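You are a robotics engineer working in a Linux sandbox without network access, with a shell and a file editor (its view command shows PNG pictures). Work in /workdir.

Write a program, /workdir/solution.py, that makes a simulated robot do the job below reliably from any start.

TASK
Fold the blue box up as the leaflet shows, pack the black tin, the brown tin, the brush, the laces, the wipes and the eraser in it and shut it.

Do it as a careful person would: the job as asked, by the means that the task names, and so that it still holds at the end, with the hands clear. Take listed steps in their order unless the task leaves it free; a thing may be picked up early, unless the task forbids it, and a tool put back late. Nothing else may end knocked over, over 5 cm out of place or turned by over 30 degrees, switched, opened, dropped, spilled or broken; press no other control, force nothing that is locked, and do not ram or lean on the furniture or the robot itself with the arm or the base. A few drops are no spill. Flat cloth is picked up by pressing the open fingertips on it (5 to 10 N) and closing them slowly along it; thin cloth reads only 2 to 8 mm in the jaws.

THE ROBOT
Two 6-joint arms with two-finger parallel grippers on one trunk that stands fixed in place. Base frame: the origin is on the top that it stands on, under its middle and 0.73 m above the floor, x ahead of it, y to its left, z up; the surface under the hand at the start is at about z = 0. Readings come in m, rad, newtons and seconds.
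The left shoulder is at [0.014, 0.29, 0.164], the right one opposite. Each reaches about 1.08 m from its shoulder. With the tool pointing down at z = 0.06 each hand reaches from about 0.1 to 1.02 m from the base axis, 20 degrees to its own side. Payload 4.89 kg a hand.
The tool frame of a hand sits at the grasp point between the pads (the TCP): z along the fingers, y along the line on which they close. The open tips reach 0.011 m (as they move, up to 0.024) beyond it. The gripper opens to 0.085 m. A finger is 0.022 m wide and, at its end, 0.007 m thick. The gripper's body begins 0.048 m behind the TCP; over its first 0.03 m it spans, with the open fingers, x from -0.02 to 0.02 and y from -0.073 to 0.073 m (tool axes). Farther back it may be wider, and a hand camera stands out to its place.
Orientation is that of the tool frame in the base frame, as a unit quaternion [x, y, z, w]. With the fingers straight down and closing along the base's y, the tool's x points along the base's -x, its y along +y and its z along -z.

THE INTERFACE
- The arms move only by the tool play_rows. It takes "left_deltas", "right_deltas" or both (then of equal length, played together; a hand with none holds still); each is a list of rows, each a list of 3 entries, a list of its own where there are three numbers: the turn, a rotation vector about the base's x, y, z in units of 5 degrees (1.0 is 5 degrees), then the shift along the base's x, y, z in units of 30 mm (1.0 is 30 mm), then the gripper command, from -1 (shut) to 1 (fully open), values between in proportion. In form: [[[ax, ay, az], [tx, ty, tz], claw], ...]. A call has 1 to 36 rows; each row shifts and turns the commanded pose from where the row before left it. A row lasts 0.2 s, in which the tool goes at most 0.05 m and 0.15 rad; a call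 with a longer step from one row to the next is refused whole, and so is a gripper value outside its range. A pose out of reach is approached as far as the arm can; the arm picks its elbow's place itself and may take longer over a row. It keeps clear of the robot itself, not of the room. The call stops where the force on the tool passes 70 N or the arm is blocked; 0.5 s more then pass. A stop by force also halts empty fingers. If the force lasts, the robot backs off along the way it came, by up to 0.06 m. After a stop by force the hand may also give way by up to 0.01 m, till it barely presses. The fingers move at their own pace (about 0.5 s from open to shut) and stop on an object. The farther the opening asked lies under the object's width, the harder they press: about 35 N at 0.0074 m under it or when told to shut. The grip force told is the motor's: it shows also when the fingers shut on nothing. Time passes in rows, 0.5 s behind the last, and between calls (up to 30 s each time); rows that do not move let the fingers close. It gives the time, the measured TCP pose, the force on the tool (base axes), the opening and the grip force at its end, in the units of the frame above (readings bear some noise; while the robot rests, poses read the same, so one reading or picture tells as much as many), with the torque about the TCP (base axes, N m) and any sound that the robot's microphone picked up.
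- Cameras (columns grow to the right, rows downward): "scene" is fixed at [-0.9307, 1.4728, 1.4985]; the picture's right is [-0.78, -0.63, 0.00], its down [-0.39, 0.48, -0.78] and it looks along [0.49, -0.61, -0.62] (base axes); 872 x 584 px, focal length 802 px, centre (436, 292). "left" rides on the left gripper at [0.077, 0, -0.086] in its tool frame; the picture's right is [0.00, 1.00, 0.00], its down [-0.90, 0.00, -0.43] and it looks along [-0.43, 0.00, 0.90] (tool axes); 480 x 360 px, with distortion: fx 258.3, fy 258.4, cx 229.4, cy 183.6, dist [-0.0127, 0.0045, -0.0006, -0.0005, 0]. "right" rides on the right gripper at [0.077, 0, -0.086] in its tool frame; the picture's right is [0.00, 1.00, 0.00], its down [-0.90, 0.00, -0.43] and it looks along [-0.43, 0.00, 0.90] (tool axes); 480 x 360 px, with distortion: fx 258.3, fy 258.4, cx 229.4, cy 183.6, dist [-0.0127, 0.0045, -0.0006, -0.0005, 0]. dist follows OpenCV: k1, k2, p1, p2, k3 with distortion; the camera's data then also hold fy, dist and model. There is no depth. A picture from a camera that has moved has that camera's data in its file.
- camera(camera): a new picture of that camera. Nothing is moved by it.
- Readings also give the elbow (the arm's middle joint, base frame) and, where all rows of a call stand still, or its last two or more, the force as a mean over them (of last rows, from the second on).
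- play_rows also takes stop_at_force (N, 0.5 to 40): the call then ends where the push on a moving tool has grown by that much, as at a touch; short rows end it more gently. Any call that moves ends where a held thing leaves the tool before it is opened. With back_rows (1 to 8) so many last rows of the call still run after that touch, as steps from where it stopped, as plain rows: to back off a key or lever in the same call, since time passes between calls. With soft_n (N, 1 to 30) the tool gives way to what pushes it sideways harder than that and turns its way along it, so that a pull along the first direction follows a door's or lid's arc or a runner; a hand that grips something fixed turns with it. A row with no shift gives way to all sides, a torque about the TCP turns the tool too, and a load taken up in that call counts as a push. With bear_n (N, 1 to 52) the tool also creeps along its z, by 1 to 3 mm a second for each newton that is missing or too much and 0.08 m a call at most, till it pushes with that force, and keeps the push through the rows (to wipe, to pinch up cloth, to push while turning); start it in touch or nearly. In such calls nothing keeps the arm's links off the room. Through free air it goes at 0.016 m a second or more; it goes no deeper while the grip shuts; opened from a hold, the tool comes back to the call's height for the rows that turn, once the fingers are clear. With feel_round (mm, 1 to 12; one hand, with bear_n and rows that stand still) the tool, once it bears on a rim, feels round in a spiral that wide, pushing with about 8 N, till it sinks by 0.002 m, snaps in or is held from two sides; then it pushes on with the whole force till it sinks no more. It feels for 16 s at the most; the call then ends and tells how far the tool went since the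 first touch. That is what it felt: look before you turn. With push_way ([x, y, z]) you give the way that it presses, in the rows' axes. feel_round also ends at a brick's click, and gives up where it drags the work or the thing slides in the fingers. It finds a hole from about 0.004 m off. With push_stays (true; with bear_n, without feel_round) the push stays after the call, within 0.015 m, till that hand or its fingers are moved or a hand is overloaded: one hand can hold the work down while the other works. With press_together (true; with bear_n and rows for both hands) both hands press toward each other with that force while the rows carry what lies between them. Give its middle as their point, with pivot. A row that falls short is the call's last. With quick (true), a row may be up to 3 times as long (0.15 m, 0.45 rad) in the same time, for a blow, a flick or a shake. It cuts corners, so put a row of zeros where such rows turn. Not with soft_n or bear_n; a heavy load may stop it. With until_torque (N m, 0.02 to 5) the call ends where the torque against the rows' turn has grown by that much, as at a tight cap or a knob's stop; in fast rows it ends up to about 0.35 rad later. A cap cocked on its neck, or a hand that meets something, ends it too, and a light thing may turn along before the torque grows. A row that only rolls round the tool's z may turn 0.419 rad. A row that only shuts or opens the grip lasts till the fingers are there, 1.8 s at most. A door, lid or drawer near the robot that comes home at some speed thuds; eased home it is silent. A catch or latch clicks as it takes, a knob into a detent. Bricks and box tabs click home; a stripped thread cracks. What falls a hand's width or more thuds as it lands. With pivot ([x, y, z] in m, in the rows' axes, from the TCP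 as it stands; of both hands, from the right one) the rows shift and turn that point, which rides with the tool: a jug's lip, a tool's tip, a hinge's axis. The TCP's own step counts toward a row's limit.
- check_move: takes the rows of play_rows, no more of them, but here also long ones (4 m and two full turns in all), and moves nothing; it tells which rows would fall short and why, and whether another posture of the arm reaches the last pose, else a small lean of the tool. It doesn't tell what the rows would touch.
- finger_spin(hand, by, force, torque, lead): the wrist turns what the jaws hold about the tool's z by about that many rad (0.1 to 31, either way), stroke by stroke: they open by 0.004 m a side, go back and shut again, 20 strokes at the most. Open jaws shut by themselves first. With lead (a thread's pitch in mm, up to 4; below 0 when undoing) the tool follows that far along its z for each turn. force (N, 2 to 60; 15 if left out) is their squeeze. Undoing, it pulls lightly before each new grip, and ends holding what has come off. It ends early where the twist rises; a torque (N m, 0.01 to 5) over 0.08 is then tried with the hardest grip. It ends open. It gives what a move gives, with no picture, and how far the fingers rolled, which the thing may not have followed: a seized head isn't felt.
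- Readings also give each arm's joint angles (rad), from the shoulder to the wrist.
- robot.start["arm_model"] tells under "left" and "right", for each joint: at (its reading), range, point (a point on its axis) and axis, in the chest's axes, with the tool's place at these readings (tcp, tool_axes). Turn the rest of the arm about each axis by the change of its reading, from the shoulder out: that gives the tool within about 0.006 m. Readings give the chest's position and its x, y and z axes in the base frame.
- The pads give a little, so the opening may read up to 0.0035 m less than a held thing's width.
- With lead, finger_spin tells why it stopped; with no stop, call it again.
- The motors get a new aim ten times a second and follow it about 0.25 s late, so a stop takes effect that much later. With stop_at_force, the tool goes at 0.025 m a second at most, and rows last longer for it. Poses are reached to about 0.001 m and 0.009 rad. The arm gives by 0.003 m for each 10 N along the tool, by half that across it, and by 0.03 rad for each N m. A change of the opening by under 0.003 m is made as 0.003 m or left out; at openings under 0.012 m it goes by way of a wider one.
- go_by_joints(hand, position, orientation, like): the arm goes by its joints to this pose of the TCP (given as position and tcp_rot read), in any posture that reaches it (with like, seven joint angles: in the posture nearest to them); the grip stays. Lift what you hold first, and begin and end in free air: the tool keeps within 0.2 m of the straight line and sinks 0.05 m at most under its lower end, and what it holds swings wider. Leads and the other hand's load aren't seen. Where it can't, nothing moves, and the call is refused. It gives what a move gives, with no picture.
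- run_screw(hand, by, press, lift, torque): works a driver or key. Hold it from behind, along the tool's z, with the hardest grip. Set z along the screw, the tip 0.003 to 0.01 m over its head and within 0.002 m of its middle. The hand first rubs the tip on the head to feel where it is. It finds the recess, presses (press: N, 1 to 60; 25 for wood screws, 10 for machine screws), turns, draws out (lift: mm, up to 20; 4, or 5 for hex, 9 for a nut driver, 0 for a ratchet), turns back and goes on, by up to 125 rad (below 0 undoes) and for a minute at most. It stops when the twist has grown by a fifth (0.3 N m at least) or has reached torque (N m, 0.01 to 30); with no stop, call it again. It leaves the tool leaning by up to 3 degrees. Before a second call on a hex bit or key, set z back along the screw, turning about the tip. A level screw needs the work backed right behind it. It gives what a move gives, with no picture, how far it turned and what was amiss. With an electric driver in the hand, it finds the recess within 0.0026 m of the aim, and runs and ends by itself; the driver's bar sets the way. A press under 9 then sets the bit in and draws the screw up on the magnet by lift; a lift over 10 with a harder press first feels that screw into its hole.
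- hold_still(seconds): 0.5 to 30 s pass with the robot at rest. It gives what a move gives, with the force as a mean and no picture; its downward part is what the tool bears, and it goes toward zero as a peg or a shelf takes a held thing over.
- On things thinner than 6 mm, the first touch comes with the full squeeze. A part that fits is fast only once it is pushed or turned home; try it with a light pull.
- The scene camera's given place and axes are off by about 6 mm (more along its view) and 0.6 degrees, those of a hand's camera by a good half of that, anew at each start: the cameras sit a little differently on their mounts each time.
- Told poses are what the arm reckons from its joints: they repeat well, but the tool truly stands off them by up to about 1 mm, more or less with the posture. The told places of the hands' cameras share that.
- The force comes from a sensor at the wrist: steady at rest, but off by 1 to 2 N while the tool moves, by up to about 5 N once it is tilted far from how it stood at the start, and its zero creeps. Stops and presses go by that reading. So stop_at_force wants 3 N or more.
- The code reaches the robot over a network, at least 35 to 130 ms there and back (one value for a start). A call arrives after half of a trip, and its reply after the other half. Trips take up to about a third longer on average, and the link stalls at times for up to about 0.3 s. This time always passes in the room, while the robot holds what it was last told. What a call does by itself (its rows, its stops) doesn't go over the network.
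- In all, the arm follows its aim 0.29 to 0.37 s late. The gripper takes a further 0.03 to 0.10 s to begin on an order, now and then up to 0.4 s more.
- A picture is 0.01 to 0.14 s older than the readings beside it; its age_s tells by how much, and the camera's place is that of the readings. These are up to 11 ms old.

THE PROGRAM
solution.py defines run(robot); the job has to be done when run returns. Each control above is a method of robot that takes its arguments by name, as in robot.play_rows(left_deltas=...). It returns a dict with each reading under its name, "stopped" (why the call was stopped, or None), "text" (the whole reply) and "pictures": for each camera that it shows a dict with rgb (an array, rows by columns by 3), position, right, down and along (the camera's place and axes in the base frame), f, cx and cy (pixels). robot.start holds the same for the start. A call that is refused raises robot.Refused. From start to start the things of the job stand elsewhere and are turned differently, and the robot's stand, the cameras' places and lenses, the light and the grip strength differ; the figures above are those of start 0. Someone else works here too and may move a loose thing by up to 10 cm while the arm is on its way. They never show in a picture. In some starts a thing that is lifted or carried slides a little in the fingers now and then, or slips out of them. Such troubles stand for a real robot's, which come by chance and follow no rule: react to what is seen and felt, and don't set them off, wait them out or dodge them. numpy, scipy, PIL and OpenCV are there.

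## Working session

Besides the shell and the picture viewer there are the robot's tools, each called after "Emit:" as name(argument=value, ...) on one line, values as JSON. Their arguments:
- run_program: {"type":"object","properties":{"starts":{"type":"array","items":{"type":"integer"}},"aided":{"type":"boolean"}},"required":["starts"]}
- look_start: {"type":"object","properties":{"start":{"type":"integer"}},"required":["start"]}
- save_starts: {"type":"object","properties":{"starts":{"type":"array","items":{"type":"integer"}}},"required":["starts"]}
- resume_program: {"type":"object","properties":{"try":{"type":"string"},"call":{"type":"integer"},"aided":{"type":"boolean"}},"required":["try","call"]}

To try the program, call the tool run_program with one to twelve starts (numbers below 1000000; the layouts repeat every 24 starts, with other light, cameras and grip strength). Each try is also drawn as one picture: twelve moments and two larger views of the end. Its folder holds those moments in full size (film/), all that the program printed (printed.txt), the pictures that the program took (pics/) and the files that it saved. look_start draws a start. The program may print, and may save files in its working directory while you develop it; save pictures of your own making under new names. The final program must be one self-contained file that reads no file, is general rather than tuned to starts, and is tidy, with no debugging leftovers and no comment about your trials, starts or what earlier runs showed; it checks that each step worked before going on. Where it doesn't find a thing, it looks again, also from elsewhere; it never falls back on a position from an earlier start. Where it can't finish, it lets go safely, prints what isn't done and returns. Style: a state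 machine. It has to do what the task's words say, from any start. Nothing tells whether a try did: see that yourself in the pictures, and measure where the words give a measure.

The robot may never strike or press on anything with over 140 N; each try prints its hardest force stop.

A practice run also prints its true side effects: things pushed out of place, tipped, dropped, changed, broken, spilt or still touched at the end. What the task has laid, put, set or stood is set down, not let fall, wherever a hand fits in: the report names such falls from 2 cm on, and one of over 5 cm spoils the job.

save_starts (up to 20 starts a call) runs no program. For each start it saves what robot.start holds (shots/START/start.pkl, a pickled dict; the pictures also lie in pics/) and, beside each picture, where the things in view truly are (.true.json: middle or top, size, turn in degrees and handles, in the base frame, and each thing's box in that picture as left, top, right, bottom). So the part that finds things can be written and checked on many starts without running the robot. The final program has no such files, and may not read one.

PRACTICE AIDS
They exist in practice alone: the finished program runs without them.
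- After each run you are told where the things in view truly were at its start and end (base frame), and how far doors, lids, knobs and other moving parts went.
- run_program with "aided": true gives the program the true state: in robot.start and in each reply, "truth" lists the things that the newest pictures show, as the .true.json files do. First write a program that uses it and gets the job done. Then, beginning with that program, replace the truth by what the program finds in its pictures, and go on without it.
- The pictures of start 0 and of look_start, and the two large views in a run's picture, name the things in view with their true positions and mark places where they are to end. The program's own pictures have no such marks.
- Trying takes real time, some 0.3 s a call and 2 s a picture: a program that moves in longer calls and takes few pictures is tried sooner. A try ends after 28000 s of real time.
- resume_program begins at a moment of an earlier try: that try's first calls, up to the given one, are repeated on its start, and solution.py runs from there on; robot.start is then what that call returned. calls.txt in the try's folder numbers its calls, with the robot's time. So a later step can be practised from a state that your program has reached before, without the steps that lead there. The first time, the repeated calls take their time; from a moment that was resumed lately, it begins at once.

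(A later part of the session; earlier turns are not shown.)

```bash
cd /workdir && ls && wc -l src/*.py
```

```text
__pycache__
dev
pics
runs
shots
solution.py
src
start0
   288 src/a_rig.py
   175 src/b_things.py
   235 src/c_room.py
   708 src/d_plans.py
   459 src/e_sight.py
   259 src/f_cell.py
   154 src/g_job.py
  2278 total
```

```bash
cd /workdir && (OMP_NUM_THREADS=1 timeout 1500 python dev/sim.py "range(0,12)" > /tmp/sim_a.txt 2>&1 &) ; (OMP_NUM_THREADS=1 timeout 1500 python dev/sim.py "range(12,24)" > /tmp/sim_b.txt 2>&1 &) ; cat src/a_rig.py src/b_things.py
```

```text
import copy
import itertools
import math
import re
from collections import Counter
from contextlib import suppress
from dataclasses import astuple, dataclass, field, replace
from enum import Enum
from functools import cache, cached_property, lru_cache, partial

import cv2
import numpy as np
from scipy.spatial.transform import Rotation

UP = np.array([0.0, 0.0, 1.0])
DOWN = np.diag([-1.0, 1.0, -1.0])
OPEN = 0.085
FINGER_HALF = 0.011


class Trouble(Exception):
    """A step did not work out."""


class Bump(Trouble):
    """A hand met something."""


class NoWay(Trouble):
    """A hand finds no free way to a pose."""

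    def __init__(self, complaint, **poses):
        super().__init__(complaint)
        self.poses = poses


class Slip(Trouble):
    """A held thing left the fingers."""


def turn(degrees):
    """Rotation about the vertical."""
    c, s = arc(1.0, degrees)
    return np.array([[c, -s, 0.0], [s, c, 0.0], [0.0, 0.0, 1.0]])


def rotation(vector):
    """Rotation by a rotation vector in degrees."""
    return cv2.Rodrigues(np.radians(np.array(vector, float)))[0]


def arc(radius, degrees):
    return radius * math.cos(math.radians(degrees)), radius * math.sin(math.radians(degrees))


def heading(degrees):
    """Level unit vector."""
    return np.array([*arc(1.0, degrees), 0.0])


def wrap(degrees, period=360.0):
    return (degrees + period / 2) % period - period / 2


def tip_length(width):
    """How far the fingertips reach beyond the TCP at an opening."""
    return float(np.interp(width, [0, 0.02, 0.03, 0.04, 0.05, 0.06, 0.07, 0.078, 0.085],
                           [0.0239, 0.0241, 0.0236, 0.0226, 0.0211, 0.019, 0.0163, 0.0137, 0.011]))


@dataclass(frozen=True, eq=False)
class Pose:
    """A hand's pose, given by a point at its fingertips.

    yaw turns the hand about the vertical (0: camera toward -x), lean tips its body toward a level
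    direction (a vector as long as the angle, in degrees), and offset tells where the point lies
    from the middle of the fingertips, along the tool's x and y.
    """
    point: tuple
    yaw: float = 0.0
    lean: tuple = (0.0, 0.0, 0.0)
    width: float = 0.0
    offset: tuple = (0.0, 0.0)

    @cached_property
    def axes(self):
        return rotation((-self.lean[1], self.lean[0], 0.0)) @ turn(self.yaw) @ DOWN

    @cached_property
    def lever(self):
        return np.array([*self.offset, tip_length(self.width)])

    @cached_property
    def tcp(self):
        return np.array(self.point) - self.axes @ self.lever

    def but(self, **changes):
        return replace(self, **changes)

    def at_height(self, z):
        return self.but(point=(self.point[0], self.point[1], z))

    def shifted(self, by):
        return self.but(point=np.array(self.point) + by)

    def backed(self, distance):
        return self.shifted(-distance * self.axes[:, 2])

    def opened(self, width):
        return self.like(self.but(width=width))

    def like(self, other):
        """The same tool pose, told by the opening and the point of another."""
        return self.but(point=self.tcp + self.axes @ other.lever, width=other.width, offset=other.offset)

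    def apart(self, other):
        """How far two tool poses differ, a turn counted at the wrist."""
        return float(np.linalg.norm(self.tcp - other.tcp) + 0.17 * np.abs(self.axes - other.axes).max())

    def toward(self, other, part):
        def mix(a, b):
            return np.array(a, float) * (1 - part) + np.array(b, float) * part
        return other.but(point=mix(self.point, other.point), yaw=float(mix(self.yaw, other.yaw)),
                         lean=mix(self.lean, other.lean))


class Rig:
    """The two arms, in a frame mirrored so that hand A is on the +y side, where the box's lid lies."""

    def __init__(self, robot):
        self.robot = robot
        self.reply, self.sounds = robot.start, ""
        self.set_sides(False)

    def set_sides(self, mirrored):
        self.mirrored = mirrored
        self.mirror = np.diag([1.0, -1.0 if mirrored else 1.0, 1.0])
        self.side = dict(zip("AB", ("right", "left") if mirrored else ("left", "right")))
        self.aim = {}
        for hand in "AB":
            self.aim[hand] = Pose((0, 0, 0), width=min(OPEN, self.opening(hand)))
            self.sync(hand)

    def note(self, reply):
        self.reply = reply
        self.sounds += reply.get("heard") or ""

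    def read(self, hand, name):
        return np.array(self.reply[f"{self.side[hand]}_{name}"], float)

    def opening(self, hand):
        return float(self.read(hand, "grip_width"))

    def force(self, hand):
        return self.mirror @ self.read(hand, "contact_force")

    def measured(self, hand):
        """Where a hand is, told like the pose that it was last sent to."""
        axes = self.mirror @ Rotation.from_quat(self.read(hand, "tcp_rot")).as_matrix() @ self.mirror
        back = -axes[:, 2]
        level = math.hypot(back[0], back[1])
        lean = np.array([back[0], back[1], 0.0]) * math.degrees(math.atan2(level, back[2])) / max(level, 1e-9)
        flat = Pose((0, 0, 0), 0.0, lean).axes.T @ axes
        joints = self.read(hand, "joint angles")
        rough = math.degrees(joints[0] - joints[6]) * (1 if hand == "B" else -1)
        yaw = rough + wrap(-math.degrees(math.atan2(flat[1, 0], flat[0, 0])) - rough)
        aim = self.aim[hand]
        point = self.mirror @ self.read(hand, "position") + axes @ aim.lever
        return aim.but(point=point, yaw=yaw, lean=lean)

    def sync(self, *hands):
        """Let the next move start from where the hands are."""
        for hand in hands:
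            self.aim[hand] = self.measured(hand)

    def steps(self, ways, step, swing):
        """Cut the hands' ways (lists of poses, played together) into steps of one row each."""
        now = {hand: self.aim[hand] for hand in ways}
        steps = []
        for leg in range(max(len(way) for way in ways.values())):
            goals = {hand: way[min(leg, len(way) - 1)] for hand, way in ways.items()}
            now = {hand: now[hand].like(goals[hand]) for hand in ways}
            count = 1
            for hand, goal in goals.items():
                angle = abs(goal.yaw - now[hand].yaw) + np.linalg.norm(np.subtract(goal.lean, now[hand].lean))
                shift = np.linalg.norm(np.subtract(goal.point, now[hand].point))
                count = max(count, math.ceil(angle / swing), math.ceil(shift / step))
            steps += [{hand: now[hand].toward(goals[hand], (i + 1) / count) for hand in ways} for i in range(count)]
            now = goals
        return steps

    def rows(self, steps):
        rows = {}
        for hand in steps[0]:
            poses = [self.aim[hand]] + [step[hand] for step in steps]
            rows[f"{self.side[hand]}_deltas"] = [
                [(Rotation.from_matrix(self.mirror @ b.axes @ a.axes.T @ self.mirror).as_rotvec(True) / 5).tolist(),
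                 (self.mirror @ (b.tcp - a.tcp) / 0.03).tolist(), min(1.0, 2 * b.width / OPEN - 1)]
                for a, b in zip(poses, poses[1:])]
        return rows

    def go(self, step=0.04, swing=8.0, rest=0, guard=None, carrying=False, **ways):
        """Move the hands through poses.

        step (m) and swing (degrees) are the most for one row, rest is a number of still rows at the
        end, and guard a force at which the move ends with a Bump.
        """
        ways = {hand: [way] if isinstance(way, Pose) else list(way) for hand, way in ways.items()}
        steps = self.steps(ways, step, swing)
        steps += steps[-1:] * rest
        options = {"stop_at_force": guard} if guard else {}
        while steps:
            part, steps = steps[:36], steps[36:]
            self.note(self.robot.play_rows(**self.rows(part), **options))
            self.aim.update(part[-1])
            stopped = self.reply["stopped"]
            if not stopped and "out of reach" in self.reply["text"]:
                self.sync("A", "B")
                raise NoWay("a pose was out of reach", **{hand: self.aim[hand] for hand in ways})
            if stopped:
                self.sync("A", "B")
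                row = re.search(r"row (\d+)", stopped)
                if "left the tool" not in stopped:
                    raise (Bump if "force" in stopped else Trouble)(stopped)
                if carrying or not row:
                    raise Slip(stopped)
                steps = part[int(row.group(1)) - 1:] + steps
                steps = self.steps({hand: [pose] for hand, pose in steps[0].items()}, step, swing) + steps[1:]

    def allows(self, hand, way):
        """Whether the robot finds every pose along a way in reach."""
        steps = self.steps({hand: way}, 0.08, 30.0)
        steps = steps[::-math.ceil(len(steps) / 36)][::-1]
        try:
            return "fall short" not in self.robot.check_move(**self.rows(steps))["text"]
        except self.robot.Refused:
            return False

    def grip(self, hand, width, rest=2, **options):
        """Open or shut a hand where it is."""
        self.go(**{hand: self.aim[hand].opened(width)}, rest=rest, **options)

    def bear(self, hand, pose, give):
        """Press at a pose, by aiming beyond it by as much as the arm is to give."""
        self.go(**{hand: pose.shifted(-give)}, step=0.002, rest=2)

    def heard(self, sound):
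        return sound in self.sounds

    def wait(self, seconds):
        self.note(self.robot.hold_still(seconds=seconds))

    def require(self, condition, complaint):
        if not condition:
            raise Trouble(complaint)


@dataclass(frozen=True)
class Place:
    """A frame on the table."""
    x: float
    y: float
    yaw: float

    @property
    def xy(self):
        return np.array([self.x, self.y])

    def at(self, x, y, z=0.0):
        return np.array([self.x, self.y, 0.0]) + turn(self.yaw) @ (x, y, z)

    def local(self, points):
        return (np.array(points) - (self.x, self.y, 0.0)) @ turn(self.yaw)

    def way(self, degrees):
        return heading(self.yaw + degrees)

    def frame(self, x, y, yaw=0.0):
        """A frame that is given within this one."""
        return Place(*self.at(x, y)[:2], self.yaw + yaw)

    def toward(self, other, part):
        return Place(self.x + part * (other.x - self.x), self.y + part * (other.y - self.y),
                     self.yaw + part * (other.yaw - self.yaw))

    def apart(self, other, lever=0.15):
        """How far two frames differ, a turn counted at the end of a lever."""
        return math.hypot(self.x - other.x, self.y - other.y) + lever * math.radians(abs(self.yaw - other.yaw))


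# ---------------------------------------------------------------------------------------------
# The things. The box's frame lies in the middle of its floor, with y toward the lid.

CARD = 0.003
FLOOR_X, FLOOR_Y = 0.1065, 0.0865
WALL = 0.0535
LID = 0.163


@dataclass(frozen=True)
class Panel:
    """A panel of the flat blank: it turns up about a hinge line, from which it lies toward out."""
    parent: str
    hinge: tuple
    out: float
    outline: tuple


def blank():
    def both(half):
        return tuple(half) + tuple((-x, y) for x, y in half[::-1])

    panels = {
        "floor": Panel("", (0, 0), 0, both([(0.1065, -0.0865), (0.1065, 0.0865)])),
        "front wall": Panel("floor", (0, -0.0865), -90, both([(0.1065, -0.1395), (0.1065, -0.0865)])),
        "wall top": Panel("front wall", (0, -0.1395), -90, both([(0.1032, -0.148), (0.1032, -0.138)])),
        "inner wall": Panel("wall top", (0, -0.1465), -90, both([
            (0.043, -0.1972), (0.045, -0.2002), (0.074, -0.2002), (0.076, -0.1972), (0.101, -0.1972),
            (0.1032, -0.1465)])),
        "back wall": Panel("floor", (0, 0.0865), 90, both([(0.1065, 0.0865), (0.1065, 0.14)])),
        "lid": Panel("back wall", (0, 0.14), 90, both([(0.1016, 0.14), (0.1016, 0.303)])),
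        "flap": Panel("lid", (0, 0.303), 90, both([(0.0973, 0.303), (0.0858, 0.348)])),
    }
    side = [(0.1065, -0.0835), (0.1595, -0.0835), (0.1595, 0.0835), (0.1065, 0.0835)]
    ear = [(0.11, 0.0835), (0.1576, 0.0835), (0.1576, 0.124), (0.1473, 0.1429), (0.11, 0.1429)]
    wing = [(0.1016, 0.1456), (0.1186, 0.1531), (0.1328, 0.1682), (0.143, 0.186), (0.1466, 0.201),
            (0.1466, 0.2793), (0.1016, 0.2968)]
    for name, sx, out in (("far", 1, 0), ("near", -1, 180)):
        panels[f"{name} side"] = Panel("floor", (sx * 0.1065, 0), out, tuple((sx * x, y) for x, y in side))
        panels[f"{name} wing"] = Panel("lid", (sx * 0.1016, 0.235), out, tuple((sx * x, y) for x, y in wing))
        for end, sy in (("front", -1), ("back", 1)):
            panels[f"{name} {end} ear"] = Panel(f"{name} side", (sx * 0.134, sy * 0.0835), sy * 90,
                                                tuple((sx * x, sy * y) for x, y in ear))
    return panels


PANELS = blank()


@dataclass(frozen=True)
class Carton:
    """The box: where its floor lies, and how far each panel is turned up (degrees)."""
    place: Place
    angles: dict = field(default_factory=dict)

    def angle(self, name):
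        return self.angles.get(name, 0.0)

    def bent(self, angles, part=1.0):
        """The box, with some panels turned to new angles, or a part of the way there."""
        turned = {name: (1 - part) * self.angle(name) + part * angle for name, angle in angles.items()}
        return Carton(self.place, {**self.angles, **turned})

    def moved(self, place):
        return Carton(place, self.angles)

    @cached_property
    def frames(self):
        """For each panel the rotation and the shift that take its flat coordinates into the room."""
        frames = {"floor": (turn(self.place.yaw), self.place.at(0, 0))}
        for name, panel in PANELS.items():
            if panel.parent:
                axes, origin = frames[panel.parent]
                bend = rotation(heading(panel.out - 90) * self.angle(name))
                hinge = np.array([*panel.hinge, CARD / 2])
                frames[name] = axes @ bend, origin + axes @ (hinge - bend @ hinge)
        return frames

    def corners(self, name, z=CARD / 2):
        axes, origin = self.frames[name]
        return np.array([(*xy, z) for xy in PANELS[name].outline]) @ axes.T + origin

    def rim(self):
        """Points along the edges of all panels."""
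        points = []
        for name in PANELS:
            corners = self.corners(name)
            for a, b in zip(corners, np.roll(corners, 1, axis=0)):
                points.append(np.linspace(a, b, math.ceil(np.linalg.norm(b - a) / 0.02), endpoint=False))
        return np.concatenate(points)

    def distance(self, points):
        """How far points are from the nearest panel that does not lie flat."""
        gaps = [np.full(len(points), 1.0)]
        for name, (axes, origin) in self.frames.items():
            if axes[2, 2] < 0.999 or abs(origin[2]) > 0.002:
                low, high = np.min(PANELS[name].outline, axis=0), np.max(PANELS[name].outline, axis=0)
                gaps.append(block_distance((points - origin) @ axes, (*low, 0.0), (*high, CARD)))
        return np.min(gaps, axis=0)


@dataclass(frozen=True)
class Kind:
    """A thing to pack: its size as it lies, its colour, its place in the box, whether it is taken by its ends,
    and the least and the most of its top that has the colour."""
    length: float
    width: float
    height: float
    colour: str
    slot: Place
    by_ends: bool = False
    shares: tuple = (0.75, 1.0)

    @property
    def round(self):
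        return self.length == self.width

    def likeness(self, share):
        """How well a share of the item's colour suits it, from 0 to 1."""
        least, most = self.shares
        return np.interp(share, (0.0, least, most, most + 0.4), (0.0, 1.0, 1.0, 0.0))

    def ways_to_lie(self):
        side = replace(self, width=self.height, height=self.width)
        if self.colour == "wood":
            side = replace(side, colour="bristles", shares=(0.35, 0.55))
        return [self] if self.round else [self, side]

    @cached_property
    def marks(self):
        """Points round the item (a tin: on its label's ring) in its own frame, and the outward normals there."""
        if self.round:
            normals = np.array([heading(a) for a in range(0, 360, 6)])
            return normals * 0.022, normals
        points, normals = [], []
        for side in range(4):
            out, along = (self.width, self.length) if side % 2 else (self.length, self.width)
            for t in np.linspace(0.003 - along / 2, along / 2 - 0.003, round(along / 0.003)):
                points.append(turn(90 * side) @ (out / 2, t, 0.0))
                normals.append(heading(90 * side))
        return np.array(points), np.array(normals)

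    def rim(self, place):
        """Points round the item, where it lies at a place."""
        points, normals = self.marks
        return place.at(0.0, 0.0, 0.01) + (normals * self.width / 2 if self.round else points) @ turn(place.yaw).T


KINDS = {
    "black tin": Kind(0.052, 0.052, 0.021, "metal", Place(-0.064, 0.028, 0.0)),
    "brown tin": Kind(0.052, 0.052, 0.021, "metal", Place(0.04, -0.036, 90.0)),
    "brush": Kind(0.092, 0.032, 0.023, "wood", Place(-0.04, -0.034, 0.0)),
    "laces": Kind(0.075, 0.030, 0.018, "red", Place(0.037, 0.036, 90.0)),
    "wipes": Kind(0.066, 0.044, 0.020, "green", Place(-0.008, 0.038, 90.0), by_ends=True),
    "eraser": Kind(0.052, 0.030, 0.018, "white", Place(0.075, 0.028, 90.0), by_ends=True),
}


def block_distance(points, low, high):
    beyond = np.maximum(np.array(low) - points, points - np.array(high))
    return np.linalg.norm(np.maximum(beyond, 0), axis=1) + np.minimum(beyond.max(axis=1), 0)


def post_distance(points, x, y, radius, top):
    beyond = np.stack([np.hypot(points[:, 0] - x, points[:, 1] - y) - radius, points[:, 2] - top], axis=1)
    return np.linalg.norm(np.maximum(beyond, 0), axis=1) + np.minimum(beyond.max(axis=1), 0)


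def item_distance(points, kind, place):
    if kind.round:
        return post_distance(points, place.x, place.y, kind.width / 2, kind.height)
    half = np.array([kind.length / 2, kind.width / 2, kind.height])
    return block_distance(place.local(points), -half, half)
```

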